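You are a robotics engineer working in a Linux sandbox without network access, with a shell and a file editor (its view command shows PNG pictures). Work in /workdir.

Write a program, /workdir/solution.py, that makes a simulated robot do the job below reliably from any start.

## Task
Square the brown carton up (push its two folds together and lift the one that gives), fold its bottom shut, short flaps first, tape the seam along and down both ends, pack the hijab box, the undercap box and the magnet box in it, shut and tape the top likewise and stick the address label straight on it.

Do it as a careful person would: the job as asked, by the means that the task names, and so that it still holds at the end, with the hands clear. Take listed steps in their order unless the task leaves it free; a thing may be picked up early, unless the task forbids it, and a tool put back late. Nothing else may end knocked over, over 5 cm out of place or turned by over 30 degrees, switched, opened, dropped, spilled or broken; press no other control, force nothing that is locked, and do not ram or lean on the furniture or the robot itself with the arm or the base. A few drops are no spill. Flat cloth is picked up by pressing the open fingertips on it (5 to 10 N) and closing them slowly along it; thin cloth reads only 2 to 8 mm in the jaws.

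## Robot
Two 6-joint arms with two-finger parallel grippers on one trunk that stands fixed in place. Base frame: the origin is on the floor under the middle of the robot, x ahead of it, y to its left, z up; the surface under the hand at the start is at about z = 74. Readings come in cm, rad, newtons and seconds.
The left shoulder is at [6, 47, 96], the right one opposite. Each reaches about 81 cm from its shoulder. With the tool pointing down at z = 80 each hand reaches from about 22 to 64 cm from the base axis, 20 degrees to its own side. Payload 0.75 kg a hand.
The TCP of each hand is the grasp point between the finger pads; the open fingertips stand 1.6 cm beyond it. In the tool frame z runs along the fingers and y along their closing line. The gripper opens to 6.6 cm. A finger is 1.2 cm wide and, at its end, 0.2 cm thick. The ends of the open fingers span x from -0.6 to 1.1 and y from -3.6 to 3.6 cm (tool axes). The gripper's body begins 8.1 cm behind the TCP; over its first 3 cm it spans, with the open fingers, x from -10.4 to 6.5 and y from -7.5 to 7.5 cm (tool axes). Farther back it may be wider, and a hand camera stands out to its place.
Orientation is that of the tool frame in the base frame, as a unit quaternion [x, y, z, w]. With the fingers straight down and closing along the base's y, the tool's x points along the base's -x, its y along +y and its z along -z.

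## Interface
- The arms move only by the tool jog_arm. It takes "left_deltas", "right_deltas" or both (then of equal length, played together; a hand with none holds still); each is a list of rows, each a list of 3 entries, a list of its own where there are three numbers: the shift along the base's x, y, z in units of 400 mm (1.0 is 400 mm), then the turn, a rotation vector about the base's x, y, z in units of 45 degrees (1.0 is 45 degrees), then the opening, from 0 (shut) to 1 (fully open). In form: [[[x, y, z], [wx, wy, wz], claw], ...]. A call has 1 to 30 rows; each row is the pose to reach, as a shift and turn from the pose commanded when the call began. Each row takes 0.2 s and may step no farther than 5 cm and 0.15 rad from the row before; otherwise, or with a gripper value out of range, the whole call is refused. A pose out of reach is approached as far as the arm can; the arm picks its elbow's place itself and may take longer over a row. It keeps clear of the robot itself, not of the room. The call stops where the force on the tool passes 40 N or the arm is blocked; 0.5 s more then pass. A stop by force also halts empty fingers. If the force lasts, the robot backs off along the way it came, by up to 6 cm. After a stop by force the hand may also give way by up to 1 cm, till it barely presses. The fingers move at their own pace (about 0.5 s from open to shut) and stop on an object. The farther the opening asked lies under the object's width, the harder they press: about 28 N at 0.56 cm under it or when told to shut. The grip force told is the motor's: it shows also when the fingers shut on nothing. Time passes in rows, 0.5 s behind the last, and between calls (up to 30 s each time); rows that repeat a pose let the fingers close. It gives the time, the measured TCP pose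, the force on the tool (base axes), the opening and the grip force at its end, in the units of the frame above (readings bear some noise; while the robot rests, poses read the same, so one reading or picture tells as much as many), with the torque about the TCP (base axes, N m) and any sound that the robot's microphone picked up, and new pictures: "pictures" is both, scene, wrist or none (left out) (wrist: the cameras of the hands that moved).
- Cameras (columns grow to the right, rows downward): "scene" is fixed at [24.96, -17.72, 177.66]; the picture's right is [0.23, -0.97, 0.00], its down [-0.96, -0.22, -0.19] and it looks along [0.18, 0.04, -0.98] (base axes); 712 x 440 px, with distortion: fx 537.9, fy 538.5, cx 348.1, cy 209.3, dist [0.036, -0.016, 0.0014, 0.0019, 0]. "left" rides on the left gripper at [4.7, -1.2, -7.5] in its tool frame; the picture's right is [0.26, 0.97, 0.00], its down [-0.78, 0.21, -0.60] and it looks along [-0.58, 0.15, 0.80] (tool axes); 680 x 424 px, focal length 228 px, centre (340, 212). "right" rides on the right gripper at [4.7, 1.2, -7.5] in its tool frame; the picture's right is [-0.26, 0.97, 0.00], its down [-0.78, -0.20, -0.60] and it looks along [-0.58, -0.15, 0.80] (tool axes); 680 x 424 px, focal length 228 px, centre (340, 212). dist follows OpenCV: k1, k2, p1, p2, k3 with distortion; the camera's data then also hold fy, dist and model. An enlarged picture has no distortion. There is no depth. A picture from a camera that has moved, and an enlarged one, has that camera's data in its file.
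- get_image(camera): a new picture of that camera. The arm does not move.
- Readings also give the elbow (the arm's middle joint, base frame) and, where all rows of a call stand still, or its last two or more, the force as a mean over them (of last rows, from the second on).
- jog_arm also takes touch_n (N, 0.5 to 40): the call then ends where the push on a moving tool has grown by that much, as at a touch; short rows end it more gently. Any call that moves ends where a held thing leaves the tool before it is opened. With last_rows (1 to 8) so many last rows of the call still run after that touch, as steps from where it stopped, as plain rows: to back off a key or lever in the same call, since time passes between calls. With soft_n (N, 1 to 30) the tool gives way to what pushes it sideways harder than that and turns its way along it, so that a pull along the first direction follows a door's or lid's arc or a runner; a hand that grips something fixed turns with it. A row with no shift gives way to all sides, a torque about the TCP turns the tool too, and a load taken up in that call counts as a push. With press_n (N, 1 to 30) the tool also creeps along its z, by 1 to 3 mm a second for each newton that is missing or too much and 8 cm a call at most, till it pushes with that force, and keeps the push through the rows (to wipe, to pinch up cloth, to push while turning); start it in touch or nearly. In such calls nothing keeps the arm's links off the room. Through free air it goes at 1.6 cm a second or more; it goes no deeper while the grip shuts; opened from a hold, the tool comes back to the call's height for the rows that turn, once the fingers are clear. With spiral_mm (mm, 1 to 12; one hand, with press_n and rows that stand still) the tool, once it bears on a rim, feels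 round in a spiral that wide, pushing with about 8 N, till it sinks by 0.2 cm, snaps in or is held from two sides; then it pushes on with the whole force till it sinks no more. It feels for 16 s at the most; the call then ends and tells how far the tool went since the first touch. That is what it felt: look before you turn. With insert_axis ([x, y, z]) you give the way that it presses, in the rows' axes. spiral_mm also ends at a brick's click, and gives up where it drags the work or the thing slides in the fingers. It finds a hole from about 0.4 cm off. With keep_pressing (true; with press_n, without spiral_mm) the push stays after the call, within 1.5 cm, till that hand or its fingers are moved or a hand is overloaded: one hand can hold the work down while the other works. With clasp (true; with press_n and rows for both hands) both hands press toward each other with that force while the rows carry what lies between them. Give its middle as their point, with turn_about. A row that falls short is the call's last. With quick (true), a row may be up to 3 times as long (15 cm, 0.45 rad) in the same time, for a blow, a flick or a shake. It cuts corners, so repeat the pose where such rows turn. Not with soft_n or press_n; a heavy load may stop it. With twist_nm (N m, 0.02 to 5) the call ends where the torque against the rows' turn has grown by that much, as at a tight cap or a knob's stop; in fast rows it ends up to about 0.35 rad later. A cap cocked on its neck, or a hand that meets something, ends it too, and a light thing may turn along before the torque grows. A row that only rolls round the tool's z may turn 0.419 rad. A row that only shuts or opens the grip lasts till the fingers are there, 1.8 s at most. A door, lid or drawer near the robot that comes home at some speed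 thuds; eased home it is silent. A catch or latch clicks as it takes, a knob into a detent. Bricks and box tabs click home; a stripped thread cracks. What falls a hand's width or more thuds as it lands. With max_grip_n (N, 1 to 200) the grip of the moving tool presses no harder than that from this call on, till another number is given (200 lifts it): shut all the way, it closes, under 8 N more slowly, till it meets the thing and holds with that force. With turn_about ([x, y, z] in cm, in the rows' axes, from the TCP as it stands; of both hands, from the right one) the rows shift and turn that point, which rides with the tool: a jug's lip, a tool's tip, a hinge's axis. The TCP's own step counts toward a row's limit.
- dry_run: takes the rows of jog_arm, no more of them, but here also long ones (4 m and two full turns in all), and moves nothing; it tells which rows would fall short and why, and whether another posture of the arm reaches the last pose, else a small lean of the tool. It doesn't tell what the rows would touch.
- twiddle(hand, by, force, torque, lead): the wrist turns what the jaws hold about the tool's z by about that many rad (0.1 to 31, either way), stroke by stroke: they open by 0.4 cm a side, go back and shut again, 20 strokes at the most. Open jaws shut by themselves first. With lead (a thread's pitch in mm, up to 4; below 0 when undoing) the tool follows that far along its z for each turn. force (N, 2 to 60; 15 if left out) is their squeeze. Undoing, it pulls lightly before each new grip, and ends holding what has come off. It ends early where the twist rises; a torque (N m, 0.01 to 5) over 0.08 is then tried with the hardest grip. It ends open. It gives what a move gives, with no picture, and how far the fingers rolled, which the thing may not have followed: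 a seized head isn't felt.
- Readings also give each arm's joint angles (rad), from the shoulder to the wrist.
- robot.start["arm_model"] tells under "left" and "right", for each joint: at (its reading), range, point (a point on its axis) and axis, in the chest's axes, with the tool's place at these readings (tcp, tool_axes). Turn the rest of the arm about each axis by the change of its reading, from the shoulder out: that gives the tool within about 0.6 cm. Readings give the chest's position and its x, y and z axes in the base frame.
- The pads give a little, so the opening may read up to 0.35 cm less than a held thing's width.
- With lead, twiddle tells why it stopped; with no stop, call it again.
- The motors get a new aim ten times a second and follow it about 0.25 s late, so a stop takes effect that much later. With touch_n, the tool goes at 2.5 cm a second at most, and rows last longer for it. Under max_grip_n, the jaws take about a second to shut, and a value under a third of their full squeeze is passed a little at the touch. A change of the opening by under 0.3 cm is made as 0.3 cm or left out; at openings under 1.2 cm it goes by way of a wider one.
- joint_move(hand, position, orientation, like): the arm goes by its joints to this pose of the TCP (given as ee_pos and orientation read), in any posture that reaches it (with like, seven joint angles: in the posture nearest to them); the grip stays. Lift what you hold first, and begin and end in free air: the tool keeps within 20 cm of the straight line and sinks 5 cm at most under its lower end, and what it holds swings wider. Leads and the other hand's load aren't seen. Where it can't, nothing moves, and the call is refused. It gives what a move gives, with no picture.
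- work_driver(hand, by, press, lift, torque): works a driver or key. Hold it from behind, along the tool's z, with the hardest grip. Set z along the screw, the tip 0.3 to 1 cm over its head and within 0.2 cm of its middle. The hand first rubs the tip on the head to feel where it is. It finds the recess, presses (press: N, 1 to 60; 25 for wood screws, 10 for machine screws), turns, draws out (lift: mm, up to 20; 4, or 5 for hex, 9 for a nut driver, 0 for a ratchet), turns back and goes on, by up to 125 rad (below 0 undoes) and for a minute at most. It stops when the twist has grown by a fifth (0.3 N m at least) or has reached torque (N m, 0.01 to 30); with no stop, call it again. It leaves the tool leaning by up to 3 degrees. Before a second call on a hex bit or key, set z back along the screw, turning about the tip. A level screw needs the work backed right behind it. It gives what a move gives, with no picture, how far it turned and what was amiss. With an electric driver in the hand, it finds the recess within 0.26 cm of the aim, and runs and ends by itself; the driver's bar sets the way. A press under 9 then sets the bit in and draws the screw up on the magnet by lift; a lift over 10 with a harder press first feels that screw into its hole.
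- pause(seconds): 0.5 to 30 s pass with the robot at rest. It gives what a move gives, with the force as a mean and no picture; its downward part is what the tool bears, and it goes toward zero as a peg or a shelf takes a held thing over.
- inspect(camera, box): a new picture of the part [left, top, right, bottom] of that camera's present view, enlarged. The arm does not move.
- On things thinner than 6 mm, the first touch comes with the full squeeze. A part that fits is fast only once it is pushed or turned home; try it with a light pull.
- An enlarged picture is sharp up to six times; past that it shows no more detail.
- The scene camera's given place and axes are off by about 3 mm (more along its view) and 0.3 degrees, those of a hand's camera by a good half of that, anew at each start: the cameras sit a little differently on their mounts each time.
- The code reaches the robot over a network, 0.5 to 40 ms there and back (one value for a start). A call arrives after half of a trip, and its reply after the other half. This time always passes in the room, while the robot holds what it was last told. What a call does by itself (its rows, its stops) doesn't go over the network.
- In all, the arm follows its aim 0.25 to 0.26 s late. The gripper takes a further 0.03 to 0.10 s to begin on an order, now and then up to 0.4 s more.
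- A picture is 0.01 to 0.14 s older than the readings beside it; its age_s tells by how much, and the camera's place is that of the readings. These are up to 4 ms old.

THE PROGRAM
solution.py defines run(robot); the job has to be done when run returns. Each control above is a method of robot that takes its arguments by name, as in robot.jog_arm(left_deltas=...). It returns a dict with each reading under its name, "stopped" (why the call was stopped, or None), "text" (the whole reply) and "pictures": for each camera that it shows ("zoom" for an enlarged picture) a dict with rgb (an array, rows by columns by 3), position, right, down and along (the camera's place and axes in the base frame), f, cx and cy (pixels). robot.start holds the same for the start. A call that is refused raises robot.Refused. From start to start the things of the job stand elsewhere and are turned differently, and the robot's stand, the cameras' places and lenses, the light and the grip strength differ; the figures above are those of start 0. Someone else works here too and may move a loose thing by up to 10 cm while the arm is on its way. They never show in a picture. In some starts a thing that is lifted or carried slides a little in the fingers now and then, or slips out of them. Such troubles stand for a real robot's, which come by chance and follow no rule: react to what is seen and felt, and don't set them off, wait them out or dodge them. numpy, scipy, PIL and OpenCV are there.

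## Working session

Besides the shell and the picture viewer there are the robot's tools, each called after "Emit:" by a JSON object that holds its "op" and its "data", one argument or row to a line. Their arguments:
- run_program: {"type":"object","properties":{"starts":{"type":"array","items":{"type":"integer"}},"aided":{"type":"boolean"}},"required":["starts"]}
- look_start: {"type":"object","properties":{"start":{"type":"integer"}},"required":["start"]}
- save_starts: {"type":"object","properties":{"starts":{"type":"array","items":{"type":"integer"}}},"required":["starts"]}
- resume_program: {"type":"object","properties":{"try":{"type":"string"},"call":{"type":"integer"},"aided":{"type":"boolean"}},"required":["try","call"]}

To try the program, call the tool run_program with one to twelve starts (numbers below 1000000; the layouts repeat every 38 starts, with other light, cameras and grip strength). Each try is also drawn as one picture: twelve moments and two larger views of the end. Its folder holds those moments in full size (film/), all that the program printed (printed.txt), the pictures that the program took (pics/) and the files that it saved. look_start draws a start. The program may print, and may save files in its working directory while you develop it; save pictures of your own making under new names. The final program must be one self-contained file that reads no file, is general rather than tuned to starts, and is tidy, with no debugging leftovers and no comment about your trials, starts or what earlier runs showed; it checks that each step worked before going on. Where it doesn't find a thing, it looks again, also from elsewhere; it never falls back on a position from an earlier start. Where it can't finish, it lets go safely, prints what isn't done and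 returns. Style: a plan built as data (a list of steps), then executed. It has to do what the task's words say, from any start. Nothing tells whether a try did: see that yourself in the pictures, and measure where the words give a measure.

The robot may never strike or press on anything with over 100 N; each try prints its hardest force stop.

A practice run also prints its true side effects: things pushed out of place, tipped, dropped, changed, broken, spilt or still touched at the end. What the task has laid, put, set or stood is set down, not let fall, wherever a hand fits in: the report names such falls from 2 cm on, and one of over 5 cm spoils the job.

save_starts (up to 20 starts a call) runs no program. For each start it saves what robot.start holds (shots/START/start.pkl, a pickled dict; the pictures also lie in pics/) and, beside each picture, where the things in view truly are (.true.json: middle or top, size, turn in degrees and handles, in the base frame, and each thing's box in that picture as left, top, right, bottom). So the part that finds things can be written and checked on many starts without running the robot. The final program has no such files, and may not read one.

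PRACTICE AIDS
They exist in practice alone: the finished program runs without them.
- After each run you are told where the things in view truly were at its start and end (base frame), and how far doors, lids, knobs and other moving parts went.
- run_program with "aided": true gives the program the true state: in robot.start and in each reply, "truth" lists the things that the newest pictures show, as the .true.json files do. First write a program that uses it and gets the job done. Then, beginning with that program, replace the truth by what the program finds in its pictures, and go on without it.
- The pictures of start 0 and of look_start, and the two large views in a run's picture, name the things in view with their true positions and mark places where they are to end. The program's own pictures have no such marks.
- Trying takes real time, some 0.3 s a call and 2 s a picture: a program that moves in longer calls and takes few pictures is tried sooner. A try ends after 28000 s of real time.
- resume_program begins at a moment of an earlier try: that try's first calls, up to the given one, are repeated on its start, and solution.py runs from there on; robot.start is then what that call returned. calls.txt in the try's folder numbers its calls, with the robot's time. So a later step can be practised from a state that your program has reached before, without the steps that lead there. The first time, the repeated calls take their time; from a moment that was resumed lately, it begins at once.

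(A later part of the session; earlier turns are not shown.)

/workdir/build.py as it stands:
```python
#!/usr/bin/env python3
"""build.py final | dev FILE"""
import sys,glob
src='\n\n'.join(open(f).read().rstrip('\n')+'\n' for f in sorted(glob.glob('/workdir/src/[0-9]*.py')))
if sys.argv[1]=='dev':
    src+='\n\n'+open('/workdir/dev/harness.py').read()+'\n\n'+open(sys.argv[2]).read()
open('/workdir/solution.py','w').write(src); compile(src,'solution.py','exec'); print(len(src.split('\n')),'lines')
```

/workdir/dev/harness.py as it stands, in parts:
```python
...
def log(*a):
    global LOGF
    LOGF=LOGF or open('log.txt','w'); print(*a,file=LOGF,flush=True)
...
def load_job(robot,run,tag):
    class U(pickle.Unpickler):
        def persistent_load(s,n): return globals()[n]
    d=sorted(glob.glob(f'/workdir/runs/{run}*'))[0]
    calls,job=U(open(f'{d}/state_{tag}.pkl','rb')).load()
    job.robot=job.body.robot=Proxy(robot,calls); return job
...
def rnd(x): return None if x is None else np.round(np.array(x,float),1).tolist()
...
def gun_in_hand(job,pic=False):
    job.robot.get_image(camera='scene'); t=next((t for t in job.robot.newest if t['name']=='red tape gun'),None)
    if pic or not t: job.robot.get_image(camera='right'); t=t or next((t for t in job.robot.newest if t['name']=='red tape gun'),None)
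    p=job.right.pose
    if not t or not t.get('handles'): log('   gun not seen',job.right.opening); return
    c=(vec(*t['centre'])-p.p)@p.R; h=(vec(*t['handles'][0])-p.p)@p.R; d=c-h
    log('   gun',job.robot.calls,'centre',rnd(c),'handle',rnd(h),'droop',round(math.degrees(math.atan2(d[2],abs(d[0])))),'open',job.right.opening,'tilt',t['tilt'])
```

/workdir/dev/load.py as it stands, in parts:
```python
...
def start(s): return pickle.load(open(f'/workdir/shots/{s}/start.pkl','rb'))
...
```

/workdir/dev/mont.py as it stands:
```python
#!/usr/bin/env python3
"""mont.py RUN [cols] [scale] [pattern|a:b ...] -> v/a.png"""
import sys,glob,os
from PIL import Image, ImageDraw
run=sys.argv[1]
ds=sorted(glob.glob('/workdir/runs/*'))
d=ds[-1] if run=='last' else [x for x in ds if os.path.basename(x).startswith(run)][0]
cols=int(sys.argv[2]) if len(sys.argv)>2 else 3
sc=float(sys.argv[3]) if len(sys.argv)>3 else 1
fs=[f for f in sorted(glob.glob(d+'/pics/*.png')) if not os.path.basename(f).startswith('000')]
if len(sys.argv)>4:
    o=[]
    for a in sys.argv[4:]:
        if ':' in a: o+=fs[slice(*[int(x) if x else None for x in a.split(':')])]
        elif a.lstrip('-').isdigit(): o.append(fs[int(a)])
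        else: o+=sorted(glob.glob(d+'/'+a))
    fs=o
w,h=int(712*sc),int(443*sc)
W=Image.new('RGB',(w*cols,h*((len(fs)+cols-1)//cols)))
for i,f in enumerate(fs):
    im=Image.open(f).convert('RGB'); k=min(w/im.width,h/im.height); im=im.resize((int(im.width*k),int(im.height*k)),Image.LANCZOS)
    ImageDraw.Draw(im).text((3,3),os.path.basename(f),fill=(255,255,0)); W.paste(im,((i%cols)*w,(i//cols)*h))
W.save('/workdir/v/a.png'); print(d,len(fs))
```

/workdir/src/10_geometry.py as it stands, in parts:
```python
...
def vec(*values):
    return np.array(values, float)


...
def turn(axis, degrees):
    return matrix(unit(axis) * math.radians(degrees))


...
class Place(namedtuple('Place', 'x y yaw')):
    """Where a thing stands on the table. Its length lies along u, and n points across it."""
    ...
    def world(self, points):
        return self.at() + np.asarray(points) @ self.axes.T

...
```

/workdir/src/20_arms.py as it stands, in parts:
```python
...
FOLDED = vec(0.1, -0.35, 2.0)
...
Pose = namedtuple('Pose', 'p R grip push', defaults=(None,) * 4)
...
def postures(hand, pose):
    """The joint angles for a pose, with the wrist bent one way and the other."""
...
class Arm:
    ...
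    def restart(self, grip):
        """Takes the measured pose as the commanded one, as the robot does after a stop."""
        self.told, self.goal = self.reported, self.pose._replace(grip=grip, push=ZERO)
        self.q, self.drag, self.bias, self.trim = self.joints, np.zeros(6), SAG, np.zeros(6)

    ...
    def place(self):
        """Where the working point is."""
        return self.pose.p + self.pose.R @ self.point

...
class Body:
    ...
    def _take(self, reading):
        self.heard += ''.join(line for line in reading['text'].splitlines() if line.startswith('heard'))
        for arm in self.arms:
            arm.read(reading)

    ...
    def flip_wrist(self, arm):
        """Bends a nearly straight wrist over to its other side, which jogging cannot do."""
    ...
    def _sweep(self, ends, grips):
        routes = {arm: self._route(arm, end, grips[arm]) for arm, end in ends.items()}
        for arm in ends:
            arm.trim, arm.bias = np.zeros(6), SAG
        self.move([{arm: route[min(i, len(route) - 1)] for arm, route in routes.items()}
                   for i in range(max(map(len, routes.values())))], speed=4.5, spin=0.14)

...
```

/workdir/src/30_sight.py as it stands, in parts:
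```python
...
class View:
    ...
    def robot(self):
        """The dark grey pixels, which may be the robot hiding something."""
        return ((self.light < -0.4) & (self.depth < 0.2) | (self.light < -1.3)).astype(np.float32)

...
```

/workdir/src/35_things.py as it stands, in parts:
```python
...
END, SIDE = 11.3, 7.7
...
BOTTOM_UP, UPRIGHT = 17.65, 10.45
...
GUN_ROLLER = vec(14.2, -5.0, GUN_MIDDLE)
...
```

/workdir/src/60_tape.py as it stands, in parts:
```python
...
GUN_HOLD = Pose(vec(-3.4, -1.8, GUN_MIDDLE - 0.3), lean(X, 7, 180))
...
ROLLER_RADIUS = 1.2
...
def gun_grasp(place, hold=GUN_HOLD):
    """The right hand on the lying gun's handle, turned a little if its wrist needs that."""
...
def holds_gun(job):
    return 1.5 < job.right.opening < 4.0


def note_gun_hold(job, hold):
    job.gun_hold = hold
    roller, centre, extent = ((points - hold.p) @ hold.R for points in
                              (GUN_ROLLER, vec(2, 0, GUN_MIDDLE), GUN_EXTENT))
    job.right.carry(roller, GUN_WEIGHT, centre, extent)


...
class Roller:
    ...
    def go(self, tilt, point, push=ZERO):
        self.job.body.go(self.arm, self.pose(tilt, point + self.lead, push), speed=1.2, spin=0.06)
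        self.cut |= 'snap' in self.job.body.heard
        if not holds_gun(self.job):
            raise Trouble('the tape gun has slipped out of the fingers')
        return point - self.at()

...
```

```bash
cd /workdir; ./lg 116_start1 175 | awk '/>> 6/{p=1} />> 7/{p=0} p' | head -90
```

```text
>> 6 tape the bottom call 193 t=399
   stand ([37.5 -5.2 -54.1] (50 90 54 90 0)) TRUE [37.3 -5.7 -54] {fbf: 53 rbf: 92 rw: 91 bbf: 53 lw: 91 ftf: -1} (86.6 90)
   gun hold True [0.3 0 0.1] [0 -6 0] 2.16
   confirm [0.2 0.1 0] 1 0.69 0.69
   gun hold True [-0.2 0 1] [-0 1.8 -0] 2.16
   go 219 [15.5 0 1] -25 0 at [15.5 0.1 1.2] lead [0 0 0] pt [0.2 0 0.4] F [-0.1 1.6 0.3] pry 0  
   sight score 0.78 [-0.6 1 0] -1.9
   sight [0.2 0.5 1]
   go 221 [13.5 0 -5] -25 0 at [13.7 -0.1 -5] lead [-0 -0 -0.2] pt [0.3 0.5 1.4] F [0.2 -0.9 1.4] pry 0  
   go 222 [12.5 0 -5] -25 4.5 at [12.7 -0.1 -5.6] lead [0 0 -0.1] pt [0.3 0.5 1.4] F [3.9 -0.1 0.9] pry 2  heard: rip
   go 223 [12.5 0 -3.2] -25 5.4 at [12.4 0.1 -3.4] lead [0 0.1 0.2] pt [0.4 0.7 1.4] F [3.6 2.4 -1.1] pry 2  
   go 224 [12.5 0 -1.7] -25 5.8 at [12.3 0.2 -1.6] lead [0 0 0.3] pt [0.4 0.6 1.4] F [4 3.6 -1.1] pry 2  heard: rip
   go 225 [12.8 0 2.4] -25 0 at [13 0 2.8] lead [0 -0.1 0.3] pt [0.3 0.4 1.4] F [0.1 1.7 0.6] pry 0  
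   go 226 [9.8 0 2.4] 5 0 at [10.3 -0 2.7] lead [0 -0.1 0.3] pt [0.3 0.4 1.4] F [-0.1 0.9 1.9] pry 0  
   go 227 [9.8 0 2.4] 5 0 at [10.1 0.2 2.6] lead [-0.4 -0.1 0.1] pt [0.3 0.4 1.4] F [0.3 0.1 3.1] pry 0  
   go 228 [9.8 0 1.2] 8 4.5 at [9.9 -0.5 0.9] lead [-0.6 -0.2 0] pt [0.3 0.4 1.4] F [0.2 0.3 4.7] pry 0  heard: rip
   go 229 [6.5 0 1.2] 8 3.4 at [6.9 -0 1.2] lead [-0.7 0.1 0] pt [0 0.4 1.4] F [1 -1.4 4.2] pry 0  heard: rip
   go 230 [3 0 1.2] 8 3.7 at [3.1 0.1 1.2] lead [-0.9 0.1 0] pt [0 0.4 1.4] F [0.5 0.1 4.9] pry 0  heard: rip
   go 235 [0 0 1.2] 22 3.4 at [-0.2 -0.1 1] lead [-1 0 0] pt [0.1 0.4 1.4] F [0 0.2 4.1] pry 0  heard: rip
   go 236 [-3 0 1.2] 36 3.4 at [-3.3 -0.2 1] lead [-0.9 0.1 0] pt [-0.1 0.3 1.3] F [0.1 -0.2 3.5] pry 0  
   !! call 237  heard: snap rip
   go 237 [-6 0 1.2] 48 4 at [-5.9 -0 1] lead [-0.7 0.2 0] pt [-0.3 0.2 1.3] F [0.4 0 3.9] pry 0  heard: snap rip
   go 238 [-8.3 0 1.2] 52 4 at [-8.4 -0.1 1] lead [-0.7 0.2 0] pt [-0.3 0.2 1.3] F [0.4 -0.8 4.2] pry 0  heard: rip
   go 239 [-10 0 1.2] 52 4 at [-9.9 0 1] lead [-0.7 0.3 0] pt [-0.3 0.2 1.3] F [0.5 -0.3 4] pry 0  heard: rip
   go 240 [-13.3 0 1.6] 52 0 at [-13.7 0.9 2.6] lead [-0.7 0.3 0] pt [-0.3 0.2 1.3] F [-1.3 2 1.2] pry 0  
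   go 241 [-13.1 0 -2] 56 0 at [-13.4 1 -0.7] lead [-0.7 0.3 0] pt [-0.3 0.2 1.3] F [-1.1 1.8 1.5] pry 0  
   go 242 [-13.1 0 -2] 56 0 at [-13.3 0.2 -2.2] lead [-0.5 -0.5 -1] pt [-0.3 0.2 1.3] F [-0.9 1.5 1.3] pry 0  
   go 243 [-12.5 0 -2] 56 3.4 at [-13.8 -0.2 -3.6] lead [0 -0.7 -0.9] pt [-0.3 0.2 1.3] F [-4.9 0.5 1.6] pry 6  heard: rip
   go 244 [-15 0 -2] 56 0 at [-15.6 0 -1.6] lead [0 -0.6 0.1] pt [-0.3 0.2 1.3] F [-1.2 1 1.9] pry 4  
   !! call 245  heard: snap
XX call 247 Trouble(the tape did not run in one piece from end to end) run_tape:2001 < tape_seam:2018
   gun hold True [-0 -0 -0] [0 -16.6 0] 2.16
   stand ([37.4 -5.3 -53.9] (36 90 54 90 0)) TRUE [37.2 -5.8 -54] {rbf: 92 fbf: 90 rw: 90 bbf: 90 ftf: 1 lw: 90} (86.6 90)
   gun hold True [-0 -0 -0.1] [0 -4.6 0] 2.16
   confirm [-0 0.1 0] 1 0.63 0.63
   gun hold True [-0.5 0 0.7] [-0 4.4 -0] 2.16
   go 290 [15.5 0 1] -25 0 at [15.7 0 1.1] lead [0 0 0] pt [0.5 -0 -0.6] F [0.3 -1.5 1.9] pry 0  
   sight score 0.78 [-0.6 1.4 0] -2.7
   sight [0.2 0.5 1.4]
   go 292 [13.5 0 -5] -25 0 at [13.7 0 -5] lead [-0.2 -0 -0.1] pt [0.7 0.5 0.8] F [0.2 0.4 0.9] pry 0  
   go 293 [12.5 0 -5] -25 4.5 at [12.9 -0.1 -5.5] lead [0 -0 -0.1] pt [0.7 0.5 0.8] F [3.9 0.5 0.6] pry 2  heard: rip
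   go 294 [12.5 0 -3.2] -25 5.6 at [12.2 -0.1 -3.5] lead [0 0.1 0.2] pt [0.9 0.9 0.9] F [3.6 1.9 -1.1] pry 2  heard: rip
   go 295 [12.5 0 -1.7] -25 5.8 at [12.8 0.2 -2.2] lead [0 0.1 0.4] pt [0.8 0.6 0.8] F [4.3 1.3 -0.2] pry 4  
   go 296 [12.8 0 2.4] -25 0 at [13.5 0.1 2.7] lead [0 0 0.7] pt [0.9 0.9 0.9] F [-0.2 0.9 0.5] pry 2  
   go 297 [9.8 0 2.4] 5 0 at [10.3 -0 3.1] lead [0 0 0.7] pt [0.9 0.9 0.9] F [-0 0.7 1] pry 0  
   go 298 [9.8 0 2.4] 5 0 at [10.1 -0 2.5] lead [-0.4 0 0.1] pt [0.9 0.9 0.9] F [0.2 0.4 1.7] pry 0  
   go 299 [9.8 0 1.2] 8 4.5 at [9.9 -0.4 0.6] lead [-0.6 0 0] pt [0.9 0.9 0.9] F [0.1 0.5 4.9] pry 0  heard: rip
   go 300 [6.5 0 1.2] 8 2.2 at [6.8 0.2 1.2] lead [-0.7 0.3 0] pt [0.3 0.8 0.8] F [0.8 -1.1 3.3] pry 0  
   go 301 [3 0 1.2] 8 3.4 at [3.3 0.3 1.2] lead [-0.9 0.1 0] pt [0.3 0.8 0.8] F [0.5 0.3 5.9] pry 0  heard: rip
   go 306 [0 0 1.2] 22 2 at [-0.6 -0.1 0.9] lead [-1.1 -0 0] pt [0.3 0.8 0.8] F [-0.8 2.2 2.1] pry 0  heard: rip
   go 307 [0 0 1.2] 22 2.7 at [-0.3 0 1.2] lead [-0.7 0.1 0] pt [0.1 0.7 0.8] F [-0.7 0.1 4.7] pry 0  heard: rip
   go 308 [-3 0 1.2] 36 2.4 at [-3.2 -0.1 0.9] lead [-0.5 0 0] pt [0.1 0.7 0.8] F [-0.6 0.8 2.5] pry 0  
   go 309 [-3 0 1.2] 36 3.4 at [-3.1 -0 1.2] lead [-0.4 0.1 0] pt [-0.1 0.5 0.8] F [-0.4 -1.1 4.5] pry 0  heard: rip
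   go 310 [-6 0 1.2] 48 3.3 at [-5.9 -0.2 0.9] lead [-0.3 0.1 0] pt [-0.1 0.5 0.8] F [-0.1 -0.4 3.5] pry 0  
   go 311 [-8.3 0 1.2] 52 4 at [-7.8 -0.1 1.1] lead [-0.4 0.2 0] pt [-0.3 0.3 0.8] F [0.7 -0.7 4.2] pry 0  heard: rip
   go 312 [-10 0 1.2] 52 4.2 at [-9.8 0 1.2] lead [-0.7 0.3 0] pt [-0.4 0.3 0.8] F [0.9 -1.4 4.9] pry 0  
   go 313 [-13.3 0 1.6] 52 0 at [-13.7 0.7 2.7] lead [-0.8 0.3 0] pt [-0.4 0.3 0.8] F [-0.8 0.8 1.7] pry 0  heard: rip
   go 314 [-13.1 0 -2] 56 0 at [-13.6 0.8 -0.9] lead [-0.8 0.3 0] pt [-0.4 0.3 0.8] F [-0.9 1.2 1.5] pry 0  
   go 315 [-13.1 0 -2] 56 0 at [-13.5 0.1 -2.2] lead [-0.5 -0.3 -0.9] pt [-0.4 0.3 0.8] F [-1.2 0.9 1.6] pry 0  
   go 316 [-12.5 0 -2] 56 3.4 at [-13.8 -0 -3.4] lead [0 -0.4 -0.7] pt [-0.4 0.3 0.8] F [-4.6 0.1 1.5] pry 6  heard: rip
   go 317 [-12.5 0 -2] 56 3.1 at [-13.1 0.2 -2.4] lead [0 -0.4 0.1] pt [0.1 -0.1 0.8] F [-3.3 0.7 1.3] pry 6  
   go 318 [-12.5 0 -3.3] 54 3 at [-12.5 0.4 -2.6] lead [0 -0.5 0.4] pt [0.7 -0.4 0.8] F [-2.2 1.1 1.4] pry 6  
   go 319 [-12.5 0 -4.2] 46 2 at [-12.6 0 -4.7] lead [0 -0.8 -0] pt [0.7 -0.4 0.8] F [-1.5 0.6 1.8] pry 6  
   go 320 [-12.5 0 -4.8] 39 2 at [-12.6 0.1 -4.9] lead [0 -0.8 0.2] pt [0.7 -0.4 0.8] F [-1.5 0.4 2.3] pry 6  
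   go 321 [-12.5 0 -5.4] 33 2 at [-12.9 -0.1 -5.4] lead [0 -0.8 0.3] pt [0.8 -0.5 0.8] F [-1.8 0.8 2.1] pry 6  
   go 322 [-12.5 0 -6] 28 2 at [-12.9 0 -5.7] lead [0 -0.8 0.3] pt [1 -0.8 0.8] F [-1.8 0.1 2.9] pry 6  
   go 323 [-15 0 -6] 28 0 at [-16.1 -0.3 -5.9] lead [0 -0.8 0.1] pt [1.3 -1.2 0.8] F [-0.8 1 2.1] pry 6  
   !! call 324  heard: snap
XX call 326 Trouble(the tape did not run in one piece from end to end) run_tape:2001 < tape_seam:2018
   gun hold True [-0.2 -0 -0.2] [0 -19.5 0] 2.16
   stand ([37.6 -5.6 -54.1] (36 90 54 90 0)) TRUE [37.3 -6 -54] {rbf: 92 fbf: 90 rw: 90 bbf: 90 ftf: 1 lw: 90} (86.6 90)
   gun hold True [0.2 0 0.1] [0 -2.7 0] 2.16
   confirm [0 0.1 0] 0 0.64 0.64
   gun hold True [-0.2 0 0.9] [-0 4.4 -0] 2.16
   go 371 [15.5 0 1] -25 0 at [15.7 -0 1] lead [0 0 0] pt [0.2 -0 -0.4] F [0.1 -0.1 1.1] pry 0  
   sight score 0.79 [-0.6 0.9 0] -1.9
   sight [0.2 0.5 0.9]
   go 373 [13.5 0 -5] -25 0 at [13.7 -0 -5.1] lead [-0.1 0 0] pt [0.4 0.5 0.5] F [0.1 1 0.6] pry 0  
   go 374 [12.5 0 -5] -25 4.5 at [12.9 -0.1 -5.5] lead [0 0 0.1] pt [0.4 0.5 0.5] F [4.1 -0.2 1] pry 2  heard: rip
   go 375 [12.5 0 -3.2] -25 5.5 at [12.3 -0.1 -3.4] lead [0 0.1 0.3] pt [0.6 0.9 0.5] F [3.3 2.2 -1.3] pry 2  
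   go 376 [12.5 0 -1.7] -25 5.8 at [12.3 0.2 -1.7] lead [0 0.1 0.5] pt [0.5 0.7 0.5] F [3.9 2.4 -1] pry 2  heard: rip
   go 377 [12.8 0 2.4] -25 0 at [13.4 0 2.5] lead [0 -0 0.5] pt [0.4 0.5 0.5] F [-0.4 2.4 -0.1] pry 2  
   go 378 [9.8 0 2.4] 5 0 at [10.3 0 2.8] lead [0 -0 0.5] pt [0.4 0.5 0.5] F [-0.1 0.9 2.2] pry 0  
   go 379 [9.8 0 2.4] 5 0 at [10.1 -0 2.5] lead [-0.4 -0 0.2] pt [0.4 0.5 0.5] F [0.2 0.4 2.4] pry 0  
   go 380 [9.8 0 1.2] 8 4.5 at [9.9 -0.3 0.9] lead [-0.6 -0 0] pt [0.4 0.5 0.5] F [0.4 -0.9 5.5] pry 0  heard: rip
   go 381 [6.5 0 1.2] 8 2.4 at [6.8 0.1 1.2] lead [-0.7 0.1 0] pt [0.1 0.5 0.5] F [0.6 -0.7 4.1] pry 0  
   go 382 [3 0 1.2] 8 2.9 at [3.2 0.1 1.2] lead [-0.9 0.1 0] pt [0.1 0.5 0.5] F [0.7 -1 4.8] pry 0  heard: rip
   go 387 [0 0 1.2] 22 2.6 at [-0.4 -0.2 1] lead [-1 0 0] pt [0.2 0.5 0.5] F [0.1 -0.6 3.4] pry 0  
   go 388 [-3 0 1.2] 36 3.2 at [-3.1 -0.1 0.9] lead [-0.8 0.1 0] pt [0 0.4 0.5] F [-0 0.8 3] pry 0  
   go 389 [-3 0 1.2] 36 4.2 at [-3 -0.1 1.2] lead [-0.7 0.2 0] pt [-0.2 0.3 0.5] F [0.1 -1.4 5.4] pry 0  heard: rip
```

```bash
cd /workdir; ls runs/116_start1/pics | awk -F_ '$1>240 && $1<500' | grep png | tr '\n' ' '; ./lg 116_start1 175 | awk '/>> 6/{p=1} p' | tail -n +91 | grep -v "^   go" | head -70; ./lg 116_start1 175 | grep "^   go" | awk '$2>392' | cut -c4-150 | sed 's/ pt \[[^]]*\]//' | awk '$2<405 || $2>775'
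```

```text
248_right.png 250_zoom.png 283_right.png 298_zoom.png 300_scene.png 305_right.png 310_right.png 313_scene.png 322_right.png 324_zoom.png 367_right.png 382_zoom.png 384_scene.png 389_right.png 394_right.png 397_scene.png 406_right.png 408_zoom.png 446_right.png 460_zoom.png 461_zoom.png 463_scene.png 465_scene.png 466_scene.png 467_zoom.png 471_scene.png 482_zoom.png 484_scene.png 494_zoom.png 495_zoom.png 499_scene.png    !! call 400  heard: snap
   gun hold True [-0.1 0 0.1] [0 -16.6 0] 2.16
   stand ([37.6 -5.8 -54.4] (90 90 90 90 0)) TRUE [37.4 -6.2 -54] {rbf: 92 fbf: 90 rw: 90 bbf: 90 lbf: 92 lw: 90} (86.6 90)
   seam [[28.5 37.5 43 44.7 48.9 46.4 44.7 38.5 30.3 19.6 12.5] [32.1 36.3 44.1 47.5 49.9 47.2 44.6 38.6 30.5 24.6 14.1]]
>> 7 see that the boxes are out of the way call 423 t=765
>> 8 turn the carton over call 428 t=771
   stand ([37.6 -5.9 -53.7] (90 90 90 90 0)) TRUE [37.4 -6.2 -54] {rbf: 92 fbf: 90 rw: 90 bbf: 90 lbf: 92 lw: 90} (86.6 90)
   confirm [-0 0.1 0] 0 0.78 0.79
   stand ([42.3 -3.8 -75.7] (90 90 90 90 0)) TRUE [42.1 -4 -75] {rbf: 92 rw: 90 fbf: 90 lw: 90 lbf: 92} (86.6 90)
   confirm [-0.1 -0.2 0] 0 0.71 0.71
   stand ([42.4 -3.8 -73.5] (0 0 0 0 0)) TRUE [42.7 -4 -73] {rtf: 0 rw: 90} (79.2 90)
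>> 9 spread the long top flaps call 456 t=833
   stand ([42.4 -3.8 -73.3] (0 0 0 0 0)) TRUE [42.7 -4 -73] {rtf: 0 rw: 90} (79.2 90)
   confirm [0.1 -0.2 0] 1 0.63 0.63
   stand ([37.3 -3.7 -47.7] (0 0 0 6 0)) TRUE [37.6 -3.9 -48] {btf: 0 bw: 90 rw: 90} (79.2 90)
   confirm [0 0 0] 0 0.5 0.51
   stand ([36.8 -4.3 -45.2] (-42 0 -42 6 0)) TRUE [37.1 -4.5 -45] {btf: -44 bw: 90 rw: 90} (79.2 90)
>> 10 pack the hijab box call 487 t=903
   stand ([36.8 -4.3 -45.4] (-42 0 -42 6 0)) TRUE [37.1 -4.5 -45] {btf: -44 bw: 90 rw: 90} (79.2 90)
   look_closely hijab box [49.6 33.7 -166.8] exp [49.8 33.8 -165] TRUE ([49.6 33.9 75.9] -166 0)
   confirm [0.1 0.1 0] 0 0.5 0.51
   hold_now slid [-0.5 -0 -0.1] [-0 -0 0] open 5.4
   packed [-0.3 0.6 0] 1
>> 11 pack the undercap box call 511 t=952
   stand ([36.9 -4.1 -45.2] (-42 0 -42 90 0)) TRUE [37.1 -4.4 -45] {btf: -44 bw: 90 rw: 90} (79.2 90)
   look_closely undercap box [57.1 29.1 14.6] exp [57.5 29.2 14.6] TRUE ([57.2 29.1 75.7] 15 0)
   confirm [0.1 -0.2 0] 0 0.59 0.6
   hold_now slid [-0.1 -0 -0.1] [0 0.8 -0] open 4.84
   packed [0.1 0.2 0] 1
>> 12 pack the magnet box call 533 t=994
   stand ([36.8 -4.2 -45.4] (-42 0 -42 90 0)) TRUE [37.1 -4.4 -45] {btf: -44 bw: 90 rw: 90} (79.2 90)
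   look_closely magnet box [37.4 27.3 165.3] exp [37.6 27.4 168.8] TRUE ([37.5 27.2 75.3] -15 0)
   confirm [0.1 -0 0] 0 0.62 0.62
   hold_now slid [0.2 -0 -0.2] [-0 -0 0] open 4.36
   packed [-0.2 0.3 0] 1
>> 13 fold the short top flaps call 556 t=1037
   stand ([36.9 -4.2 -45.2] (-42 0 -42 90 0)) TRUE [37.1 -4.4 -45] {btf: -44 bw: 90 rw: 90} (79.2 90)
   confirm [0.1 -0 0] 0 0.67 0.67
   !! call 563 stopped in row 4 (left hand): the held thing left the tool 
   stand ([36.7 -4.1 -45.1] (-48 90 -42 85 0)) TRUE [36.8 -4.3 -45] {btf: -44 rtf: 90 bw: 90 rw: 90} (79.2 90)
>> 14 fold the long top flaps call 568 t=1070
   stand ([36.7 -4.1 -45.1] (-42 90 -42 85 0)) TRUE [36.8 -4.3 -45] {btf: -44 rtf: 90 bw: 90 rw: 90} (79.2 90)
   confirm [0 0.1 0] 0 0.77 0.75
   stand ([36.5 -4.5 -44.8] (50 90 50 85 0)) TRUE [36.5 -4.5 -45] {btf: 53 rtf: 90 bw: 90 rw: 90 ftf: 53} (79.2 90)
>> 15 tape the top call 589 t=1113
   stand ([36.4 -4.4 -45.4] (50 90 50 90 0)) TRUE [36.5 -4.5 -45] {btf: 53 rtf: 90 bw: 90 rw: 90 ftf: 53} (79.2 90)
   confirm [0.2 -0.1 0] 0 0.65 0.65
   stand ([37.2 -4.3 -46.5] (50 90 50 90 0)) TRUE [37.3 -4.4 -46] {btf: 53 rtf: 90 bw: 90 rw: 90} (79.2 90)
   gun hold True [0 -0 -0.1] [0 -3.4 0] 2.16
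   confirm [0.4 0 0] 1 0.63 0.64
   gun hold True [-0.5 0 1] [-0 7 -0] 2.16
   sight score 0.79 [-0.4 1.7 0] -4.1
   sight [0.2 0.3 1.7]
   !! call 658  heard: snap
XX call 668 Trouble(the tape did not run in one piece from end to end) run_tape:2001 < tape_seam:2018
   gun hold True [-0.3 -0 -0.4] [0 -29.2 0] 2.16
   stand ([37.3 -4.5 -45.6] (78 90 78 90 0)) TRUE [37.4 -4.5 -46] {btf: 90 rtf: 90 bw: 90 rw: 90} (79.2 90)
   confirm [0 0.1 0] 0 0.63 0.64
   stand ([37.5 -4.5 -44.8] (78 90 78 90 0)) TRUE [37.5 -4.4 -46] {btf: 90 rtf: 90 bw: 90 rw: 90 ftf: 90} (79.2 90)
   confirm [0 0 0] -1 0.62 0.62
   stand ([37.3 -4.5 -45.6] (78 90 78 90 0)) TRUE [37.3 -4.4 -47] {btf: 90 rtf: 90 bw: 90 rw: 90} (79.2 90)
   confirm [0.1 0.1 0] -1 0.64 0.64
   stand ([37.4 -4.4 -44.6] (78 90 78 90 0)) TRUE [37.5 -4.3 -45] {btf: 90 rtf: 90 bw: 90 rw: 90 ftf: 90} (79.2 90)
   confirm [0 0.1 0] -1 0.63 0.63
XX call 731 Trouble(the carton does not come to its place) shift_carton:1635 < tape_seam:2016
   stand ([37.4 -4.4 -45.2] (78 90 78 90 0)) TRUE [37.5 -4.4 -46] {btf: 90 rtf: 90 bw: 90 rw: 90} (79.2 90)
   confirm [0 0.1 0] 0 0.63 0.63
   stand ([37.4 -4.3 -45.1] (78 90 78 90 0)) TRUE [37.5 -4.3 -46] {btf: 90 rtf: 90 bw: 90 rw: 90 ltf: 90} (79.2 90)
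   confirm [-0.1 0.1 0] 0 0.65 0.65
   stand ([37.4 -4.3 -44.9] (78 90 78 90 0)) TRUE [37.5 -4.3 -46] {btf: 90 rtf: 90 bw: 90 rw: 90} (79.2 90)
go 393 [-13.3 0 1.6] 52 0 at [-13.8 0.7 2.6] lead [-0.8 0.3 0] F [-0.8 0.8 1.6] pry 0  
go 394 [-13.1 0 -2] 56 0 at [-13.5 0.8 -0.8] lead [-0.8 0.3 0] F [-0.9 1.6 1.4] pry 0  
go 395 [-13.1 0 -2] 56 0 at [-13.3 0.3 -1.7] lead [-0.5 -0.4 -1] F [-0.8 1.5 1.6] pry 0  
go 396 [-12.5 0 -2] 56 3.4 at [-13.3 -0.3 -3.4] lead [0 -0.7 -1.2] F [-4.8 0.3 1.6] pry 4  heard: rip
go 397 [-12.5 0 -2] 56 2.9 at [-12.7 0.2 -2.4] lead [0 -0.5 -0.3] F [-3.4 1.6 0.9] pry 4  
go 398 [-12.5 0 -3.3] 54 3 at [-12.5 0 -3.2] lead [0 -0.6 -0.1] F [-3.2 0.7 1.6] pry 4  
go 399 [-12.5 0 -4.2] 46 2.8 at [-12.5 0 -4.5] lead [0 -0.6 -0.2] F [-2.8 0.1 1.9] pry 4  
go 400 [-12.5 0 -4.8] 39 2.7 at [-12.6 -0 -4.7] lead [0 -0.6 0] F [-2.7 -0.1 2.4] pry 4  heard: snap
go 401 [-15 0 -4.8] 39 0 at [-15.7 -0.2 -4.5] lead [0 -0.6 -0] F [-0.8 0.4 2.1] pry 4  
```

```bash
cd /workdir; cat > gl <<'E'
#!/bin/bash
# gl run from to : compact roller trace
./lg $1 200 | grep "^   go" | awk -v a=$2 -v b=$3 '$2>=a && $2<=b' | cut -c7-170 | sed 's/ pt \[[^]]*\]//; s/ lead \[[^]]*\]//; s/heard: //; s/pry 0//; s/-0\b\([] ]\)/0\1/g'
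E
chmod +x gl; ./gl 116_start1 652 665; ./lg 116_start4 150 | awk '/>> 6/{p=1} p' | grep -v "^   go\|stand\|confirm\|look_cl\|hold_now\|sight \["; ./lg 116_start3 150 | awk '/>> 6/{p=1} p' | grep -v "^   go\|stand" | head -12;  ./gl 116_start3 0 999 | tail -8
```

```text
654 [0 0 1.2] 22 3.5 at [0.8 0.1 1] F [0.4 -0.9 4.9]   
655 [-3 0 1.2] 36 2.5 at [-2.9 0 1] F [0.1 0.6 2.5]   
656 [-3 0 1.2] 36 3.5 at [-2.9 0 1.2] F [0.3 -0.5 4.1]   
657 [-6 0 1.2] 48 3.8 at [-5.9 -0.1 1] F [0.4 -0.3 3.8]   
658 [-8.3 0 1.2] 52 4.1 at [-8 0.1 1.1] F [0.6 0.5 4.1]   snap
659 [-10 0 1.2] 52 4.1 at [-10.1 -0.2 1.1] F [0.7 -1.4 4.7]   
660 [-13.3 0 1.6] 52 0 at [-14.1 0.7 2.4] F [-1 1.7 1]   
661 [-13.1 0 -2] 56 0 at [-13.9 0.9 -1.1] F [-0.6 1.6 0.9]   
662 [-13.1 0 -2] 56 0 at [-13.6 0.1 -2.1] F [-1 0.9 1.3]   
663 [-13.1 0 -2] 56 0 at [-13.1 -0.1 -2] F [-1.7 0.8 1] pry 2  
664 [-12.5 0 -2] 56 3.4 at [-13.8 -0.3 -3.8] F [-4.6 0.3 0.8] pry 6  
665 [-15 0 -2] 56 0 at [-16.3 0.2 -2.2] F [-1 1.1 1.4] pry 6  
>> 6 tape the bottom call 176 t=369
   gun hold True [-0 -0 -0.3] [0 -2.7 0] 2.18
   gun hold False [-0 -0 -0.3] [0 -2.7 0] 2.18
   sight score 0.77 [0.1 -0.1 0] 0
   !! call 242  heard: snap
   gun hold True [-0.2 -0 -0.4] [-0 -4.1 0] 2.18
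   seam [[83.3 48.8 55.8 53.5 55.5 53.2 46.7 41.1 28.8 20.4 12.2] [44 50.3 53.7 59 57.5 55.3 46 40.4 28.9 23.1 16.1]]
>> 7 see that the boxes are out of the way call 266 t=520
>> 8 turn the carton over call 270 t=526
>> 9 spread the long top flaps call 300 t=589
   !! call 314 stopped in row 6 (right hand): the held thing left the tool 
XX call 314 Trouble(the arm stopped (stopped in row 6 (right hand): the held thing left the tool)) move:421 < move_carton:1592 < shift_carton:1630 < s
>> 10 pack the hijab box call 335 t=661
   packed [-0.6 0.8 0] -1
>> 11 pack the undercap box call 358 t=713
   packed [-0.2 0.9 0] -1
>> 12 pack the magnet box call 380 t=754
   packed [-0.9 0.4 0] 1
>> 13 fold the short top flaps call 404 t=796
>> 14 fold the long top flaps call 416 t=829
>> 15 tape the top call 438 t=872
   gun hold True [0.2 -0 -0.1] [0 -1.7 0] 2.18
   gun hold False [0.2 -0 -0.1] [0 -1.7 0] 2.18
   sight score 0.79 [1.1 0.6 0] -1.2
   !! call 467  heard: snap rip
   !! call 489  heard: snap
XX call 491 Trouble(the tape did not run in one piece from end to end) run_tape:2001 < tape_seam:2018
   gun hold True [-0.4 -0 -0.2] [0 -6.1 0] 2.18
   gun hold True [0.2 -0 -0.1] [-0 -1.3 0] 2.18
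   gun hold False [0.2 -0 -0.1] [-0 -1.3 0] 2.18
   sight score 0.76 [1.1 -0.2 0] 0
   !! call 540  heard: snap rip
   !! call 562  heard: snap
XX call 564 Trouble(the tape did not run in one piece from end to end) run_tape:2001 < tape_seam:2018
   gun hold True [0.2 -0 -0.2] [-0 -0 0] 2.18
   gun hold True [0.3 -0 -0.1] [-0 -2.3 0] 2.18
   gun hold False [0.3 -0 -0.1] [-0 -2.3 0] 2.18
   sight score 0.77 [1.1 -0.2 0] 1
   !! call 613  heard: snap rip
   !! call 635  heard: snap
XX call 637 Trouble(the tape did not run in one piece from end to end) run_tape:2001 < tape_seam:2018
   gun hold True [-0.1 -0 -0.2] [0 -2.5 0] 2.18
   gun hold True [0.1 -0 -0.1] [0 -1.1 0] 2.18
   !! call 679 stopped in row 1 (right hand): the held thing left the tool heard: thud thud thud
XX call 679 Trouble(the arm stopped (stopped in row 1 (right hand): the held thing left the tool)) move:421 < _sweep:495 < travel:514 < reach:521 < ru
END [tape the top] 1290.9
>> 6 tape the bottom call 228 t=448
   confirm [0.1 -0 0] 1 0.61 0.62
   gun hold True [-0 0 0.1] [0 -6.3 0] 2.18
   confirm [-6.2 -0.1 0] 0 0.52 0.49
   gun hold True [-0.3 0 0.4] [-0 -1.3 0] 2.18
   sight score 0.82 [0.7 1 0] -2.9
   sight [-0.4 -0.6 0.9]
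   !! call 297  heard: snap
   !! call 303 stopped (right hand): the held thing left the tool heard: thud
XX call 303 Trouble(the arm stopped (stopped (right hand): the held thing left the tool)) flip_wrist:472 < travel:513 < reach:521 < put_gun_back:1840 
XX call 316 Trouble(the tape gun is not to be seen) find:1128 < find_gun:1239 < take_gun:1803 < tape_seam:2017
XX call 331 Trouble(the tape gun is not to be seen) find:1128 < find_gun:1239 < take_gun:1803 < tape_seam:2017
291 [-13.3 0 1.6] 52 0 at [-13.6 0.9 3] F [-1.2 1.4 1.5]   
292 [-13.1 0 -2] 56 0 at [-13.4 1.3 -0.2] F [-0.9 1.8 1.4]   
293 [-13.1 0 -2] 56 0 at [-13.4 0.2 -1.9] F [-0.8 1.1 1.6]   
294 [-12.5 0 -2] 56 3.4 at [-11.8 0.3 -2.5] F [-3.6 1.4 1.2] pry 1  rip
295 [-12.5 0 -3.3] 54 2.3 at [-12.3 -0.2 -3.5] F [-3.1 0.4 1.7] pry 1  
296 [-12.5 0 -4.2] 46 2.4 at [-12.6 -0.1 -4.7] F [-3.4 0.7 1.8] pry 2  
297 [-12.5 0 -4.8] 39 2.6 at [-12.6 0 -4.8] F [-3.5 0.3 2.4] pry 2  snap
298 [-15 0 -4.8] 39 0 at [-15 -0.2 -4.8] F [-1 0.8 2] pry 2  
```

```bash
cd /workdir; sed -n 297,304p runs/116_start3/calls.txt | cut -c1-260; echo; sed -n 674,680p runs/116_start4/calls.txt | cut -c1-260; cd dev; cat > t58.py <<'E'
from load import *
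class A: pass
def gp(place,rim):
    out=END+ROLLER_RADIUS; top=rim+.2; pt=(GUN_ROLLER-GUN_HOLD.p)@GUN_HOLD.R
    def pose(t,a,u): R=turn(place.n,-t)@np.column_stack([-Z,place.u,-place.n])@GUN_HOLD.R; return Pose(place.world(vec(a,0,u+top))-R@pt,R,0)
    return [pose(*k) for k in((-25,out+4,8),(-25,out,-5),(8,3,1.2),(36,-3,1.2),(56,-out,1.6),(32,-out,-5))]
if __name__=='__main__':
  for P,rim in((Place(37,-6,-52),BOTTOM_UP),(Place(37,-4,-49),UPRIGHT)):
    for p in gp(P,rim): print(*[np.round(q,2) for q in postures('right',p)])
    print()
  for g in (Place(53,-48,13),Place(43,-48,7),Place(55,-40,2),Place(61,-55,15)): print(*[np.round(q,2) for q in postures('right',gun_grasp(g))])
E
python t58.py
```

```text
297 562.7 s jog_arm
298 563.9 s jog_arm
299 565.8 s jog_arm
300 567.8 s jog_arm
301 571.0 s jog_arm
302 575.5 s jog_arm
303 577.3 s joint_move
304 581.4 s jog_arm

674 1273.2 s jog_arm
675 1274.5 s jog_arm
676 1275.6 s jog_arm
677 1280.4 s jog_arm
678 1281.8 s joint_move
679 1283.0 s jog_arm
680 1284.1 s jog_arm
[ 0.21 -0.03  1.93  1.91  0.54 -1.59] [ 0.21 -0.03  1.93 -1.23 -0.54  1.56]
[ 0.32  0.16  2.19  2.55  0.75 -2.29] [ 0.32  0.16  2.19 -0.59 -0.75  0.85]
[ 0.98 -0.05  2.06 -2.31  0.45  2.26] [ 0.98 -0.05  2.06  0.83 -0.45 -0.88]
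[ 1.36  0.22  1.8  -1.87  0.82  1.46] [ 1.36  0.22  1.8   1.27 -0.82 -1.68]
[ 1.6   0.61  1.29 -1.69  1.04  0.94] [ 1.6   0.61  1.29  1.45 -1.04 -2.21]
[ 1.5   0.47  1.61 -1.83  0.94  1.56] [ 1.5   0.47  1.61  1.31 -0.94 -1.58]

[ 0.26  0.14  1.98  2.2   0.64 -1.93] [ 0.26  0.14  1.98 -0.94 -0.64  1.21]
[ 0.36  0.4   2.14  2.63  0.92 -2.42] [ 0.36  0.4   2.14 -0.51 -0.92  0.72]
[ 0.98  0.13  2.12 -2.64  0.61  2.61] [ 0.98  0.13  2.12  0.5  -0.61 -0.53]
[ 1.36  0.36  1.85 -2.08  0.85  1.73] [ 1.36  0.36  1.85  1.06 -0.85 -1.41]
[ 1.6   0.73  1.34 -1.81  1.03  1.13] [ 1.6   0.73  1.34  1.33 -1.03 -2.01]
[ 1.51  0.61  1.63 -1.98  0.96  1.77] [ 1.51  0.61  1.63  1.16 -0.96 -1.37]

[-0.1   0.57  1.81  0.06  0.65  2.77] [-0.1   0.57  1.81 -3.08 -0.65 -0.37]
[-0.11  0.35  2.24  0.07  0.43  2.85] [-0.11  0.35  2.24 -3.07 -0.43 -0.29]
[ 0.12  0.6   1.73 -0.04  0.68 -2.9 ] [ 0.12  0.6   1.73  3.1  -0.68  0.24]
[-0.22  0.8   1.33  0.07  0.9   2.62] [-0.22  0.8   1.33 -3.07 -0.9  -0.53]
```

```bash
cd /workdir; cat > dev/r5.py <<'E'
def run(robot):
    job=load_job(robot,'116_start3','s6'); job.body._take(robot.start); a=job.right
    a.restart(0); job.left.restart(1); note_gun_hold(job,GUN_HOLD)
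    log(robot.start['right_joint angles'],robot.start['right_gripper_force'],a.opening,rnd(a.pose.p),np.round(a.pose.R,2).tolist())
    gun_in_hand(job,True)
    for i in range(6):
        try: job.body.flip_wrist(a)
        except Trouble as e: log(e)
        r=job.robot.pause(seconds=0.5); log(r['right_joint angles'],r['right_gripper_force'],r['right_opening'],r['time'])
        gun_in_hand(job,True)
        if not holds_gun(job): break
E
python build.py dev dev/r5.py
```

```text
2746 lines
```

Emit:
{"op": "resume_program", "data": {
  "try": "116_start3",
  "call": 302,
  "aided": true
}}

```text
start 3: the program ran to its end; ended at 579 s after 6 calls; force stops 0; side effects: none; picture: runs/117_start3/film.png
truly, at the start (base frame, cm): brown carton middle [44.0, -15.5, 74.2], turned -90.0 degrees; hijab box middle [32.8, 5.4, 75.9], turned -3.0 degrees; brown carton inside top [39.5, -15.5, 81.8], turned -90.0 degrees; undercap box middle [52.5, 1.5, 75.7], turned -29.0 degrees; magnet box middle [30.3, 22.7, 75.3], turned 153.0 degrees; address label middle [56.0, 14.0, 81.5], turned -90.0 degrees; brown carton left bottom flap middle [35.5, -12.0, 74.8], turned to 0.0 degrees (shut 90.0, open 0.0); brown carton front bottom flap middle [35.1, -15.5, 74.2], turned to 0.0 degrees (shut 90.0, open 0.0); brown carton left wall middle [44.0, -12.0, 74.8], turned to 2.0 degrees (shut 90.0, open 0.0); brown carton back bottom flap middle [35.1, -30.5, 75.1], turned to 0.0 degrees (shut 90.0, open 0.0); rung bracket middle [32.5, 30.5, 76.1], turned -94.0 degrees; rung bracket middle [38.3, 30.5, 76.1], turned -90.0 degrees; brown carton back wall middle [44.0, -30.5, 75.1], turned to 178.0 degrees (shut 90.0, open 0.0); rung bracket middle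 [44.1, 30.5, 76.1], turned -86.0 degrees; label feeder middle [58.6, 14.0, 77.7], turned -90.0 degrees; brown carton left top flap middle [52.5, -12.0, 74.8], turned to 0.0 degrees (shut 90.0, open 0.0)
truly, at the end (base frame, cm): brown carton middle [30.5, -10.3, 86.6], turned -53.0 degrees; hijab box middle [44.8, 24.3, 75.9], turned 12.0 degrees; brown carton inside top [36.6, -5.6, 91.1], turned -53.0 degrees; undercap box middle [30.5, 24.2, 75.7], turned -108.0 degrees; magnet box middle [56.9, 25.2, 75.3], turned 87.0 degrees; address label middle [56.0, 14.0, 81.5], turned -90.0 degrees; rung bracket middle [32.5, 30.5, 76.1], turned -94.0 degrees; rung bracket middle [38.3, 30.5, 76.1], turned -90.0 degrees; rung bracket middle [44.1, 30.5, 76.1], turned -86.0 degrees; rung middle [46.5, 35.7, 75.9], turned 0.0 degrees; rung middle [46.5, 40.5, 75.9], turned 0.0 degrees; rung middle [46.5, 45.3, 75.9], turned 0.0 degrees; rung rest middle [46.5, 40.5, 75.0], turned -90.0 degrees; rung bracket middle [49.9, 30.5, 76.1], turned -94.0 degrees; brown carton left wall middle [30.0, 3.1, 86.6], turned to 87.8 degrees (shut 90.0, open 0.0); brown carton left bottom flap middle [32.2, -0.1, 91.1], turned to 93.2 degrees (shut 90.0, open 0.0)
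truly, parts that move: brown carton left bottom flap turns from 90 (shut) to 0 (open) degrees: 0 at the start, 0 to 153.2 on the way, 93.2 at the end; brown carton front bottom flap turns from 90 (shut) to 0 (open) degrees: 0 at the start, -1.5 to 90.5 on the way, 90.4 at the end; brown carton left wall turns from 90 (shut) to 0 (open) degrees: 2 at the start, 2 to 135 on the way, 87.8 at the end; brown carton back bottom flap turns from 90 (shut) to 0 (open) degrees: 0 at the start, -1.5 to 90.5 on the way, 89.9 at the end; brown carton back wall turns from 90 (shut) to 0 (open) degrees: 178 at the start, 45 to 178 on the way, 92.2 at the end; brown carton left top flap turns from 90 (shut) to 0 (open) degrees: 0 at the start, 0 to 0 on the way, -0 at the end; brown carton back top flap turns from 90 (shut) to 0 (open) degrees: 0 at the start, 0 to 3.8 on the way, 0.9 at the end; brown carton front top flap turns from 90 (shut) to 0 (open) degrees: 0 at the start, -2.1 to 1.3 on the way, 0.8 at the end
```

```bash
cd /workdir; ./lg; python dev/mont.py last 3 0.5 'pics/*right.png'
```

```text
/workdir/runs/117_start3
[0.089 -0.337 0 1.995 1.63 -0.264 -2.246] 30.3 2.23 [50.7 -48.7 121.7] [[-0.2 0.1 0.98] [-0.57 0.8 -0.2] [-0.8 -0.59 -0.1]]
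   gun 230 centre [3.6 -1.7 0.3] handle [-5.4 0.1 -2.4] droop 17 open 2.23 tilt 97
   !! call 231 stopped (right hand): the held thing left the tool heard: thud thud
the arm stopped (stopped (right hand): the held thing left the tool)
[0.093 -0.332 0 2.004 1.611 0.262 -2.231] 22.4 0 578.5
   gun not seen 0
/workdir/runs/117_start3 2
```

```bash
cd /workdir; cat > dev/r5.py <<'E'
def run(robot):
    job=load_job(robot,'116_start3','s6'); job.body._take(robot.start); a=job.right
    a.restart(0); job.left.restart(1); note_gun_hold(job,GUN_HOLD)
    for r4,r6,b,n in((0,0,.1,4),(0,0,.3,4),(1.63,-2.2,.1,4),(1.63,-1.63,.3,4)):
        job.body._sweep({a:np.r_[FOLDED,r4,-b,r6]},{a:0}); job.body.go(a,Pose())
        log('variant',r4,r6,b,np.round(a.motors,2)); gun_in_hand(job,True)
        for i in range(n):
            t=job.robot.time
            try: job.body.flip_wrist(a)
            except Trouble as e: log(e)
            log('     ',np.round(a.motors,2),round(job.robot.time-t,2))
            gun_in_hand(job,True)
            if not holds_gun(job): return
E
python build.py dev dev/r5.py
```

```text
2748 lines
```

Emit:
{"op": "resume_program", "data": {
  "try": "116_start3",
  "call": 302,
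  "aided": true
}}

```text
start 3: the program ran to its end; ended at 605 s after 64 calls; force stops 0; side effects: swap gun is still touched; swap gun does not stay where it was left; picture: runs/118_start3/film.png
truly, at the start (base frame, cm): brown carton middle [44.0, -15.5, 74.2], turned -90.0 degrees; hijab box middle [32.8, 5.4, 75.9], turned -3.0 degrees; brown carton inside top [39.5, -15.5, 81.8], turned -90.0 degrees; undercap box middle [52.5, 1.5, 75.7], turned -29.0 degrees; magnet box middle [30.3, 22.7, 75.3], turned 153.0 degrees; address label middle [56.0, 14.0, 81.5], turned -90.0 degrees; brown carton left bottom flap middle [35.5, -12.0, 74.8], turned to 0.0 degrees (shut 90.0, open 0.0); brown carton front bottom flap middle [35.1, -15.5, 74.2], turned to 0.0 degrees (shut 90.0, open 0.0); brown carton left wall middle [44.0, -12.0, 74.8], turned to 2.0 degrees (shut 90.0, open 0.0); brown carton back bottom flap middle [35.1, -30.5, 75.1], turned to 0.0 degrees (shut 90.0, open 0.0); rung bracket middle [32.5, 30.5, 76.1], turned -94.0 degrees; rung bracket middle [38.3, 30.5, 76.1], turned -90.0 degrees; brown carton back wall middle [44.0, -30.5, 75.1], turned to 178.0 degrees (shut 90.0, open 0.0); rung bracket middle [44.1, 30.5, 76.1], turned -86.0 degrees; label feeder middle [58.6, 14.0, 77.7], turned -90.0 degrees; brown carton left top flap middle [52.5, -12.0, 74.8], turned to 0.0 degrees (shut 90.0, open 0.0)
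truly, at the end (base frame, cm): brown carton middle [30.5, -10.3, 86.6], turned -53.0 degrees; hijab box middle [44.8, 24.3, 75.9], turned 12.0 degrees; brown carton inside top [36.6, -5.6, 91.1], turned -53.0 degrees; undercap box middle [30.5, 24.2, 75.7], turned -108.0 degrees; magnet box middle [56.9, 25.2, 75.3], turned 87.0 degrees; address label middle [56.0, 14.0, 81.5], turned -90.0 degrees; red tape gun middle [50.6, -49.4, 115.2], turned -25.0 degrees; rung bracket middle [32.5, 30.5, 76.1], turned -94.0 degrees; rung bracket middle [38.3, 30.5, 76.1], turned -90.0 degrees; rung bracket middle [44.1, 30.5, 76.1], turned -86.0 degrees; rung middle [46.5, 35.7, 75.9], turned 0.0 degrees; rung middle [46.5, 40.5, 75.9], turned 0.0 degrees; rung middle [46.5, 45.3, 75.9], turned 0.0 degrees; rung rest middle [46.5, 40.5, 75.0], turned -90.0 degrees; rung bracket middle [49.9, 30.5, 76.1], turned -94.0 degrees; brown carton left wall middle [30.0, 3.1, 86.6], turned to 87.8 degrees (shut 90.0, open 0.0)
truly, parts that move: brown carton left bottom flap turns from 90 (shut) to 0 (open) degrees: 0 at the start, 0 to 0 on the way, 0 at the end; brown carton front bottom flap turns from 90 (shut) to 0 (open) degrees: 0 at the start, 0 to 0 on the way, 0 at the end; brown carton left wall turns from 90 (shut) to 0 (open) degrees: 2 at the start, 2 to 87.8 on the way, 87.8 at the end; brown carton back bottom flap turns from 90 (shut) to 0 (open) degrees: 0 at the start, 0 to 0 on the way, 0 at the end; brown carton back wall turns from 90 (shut) to 0 (open) degrees: 178 at the start, 178 to 178 on the way, 178 at the end; brown carton left top flap turns from 90 (shut) to 0 (open) degrees: 0 at the start, 0 to 0 on the way, 0 at the end
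```

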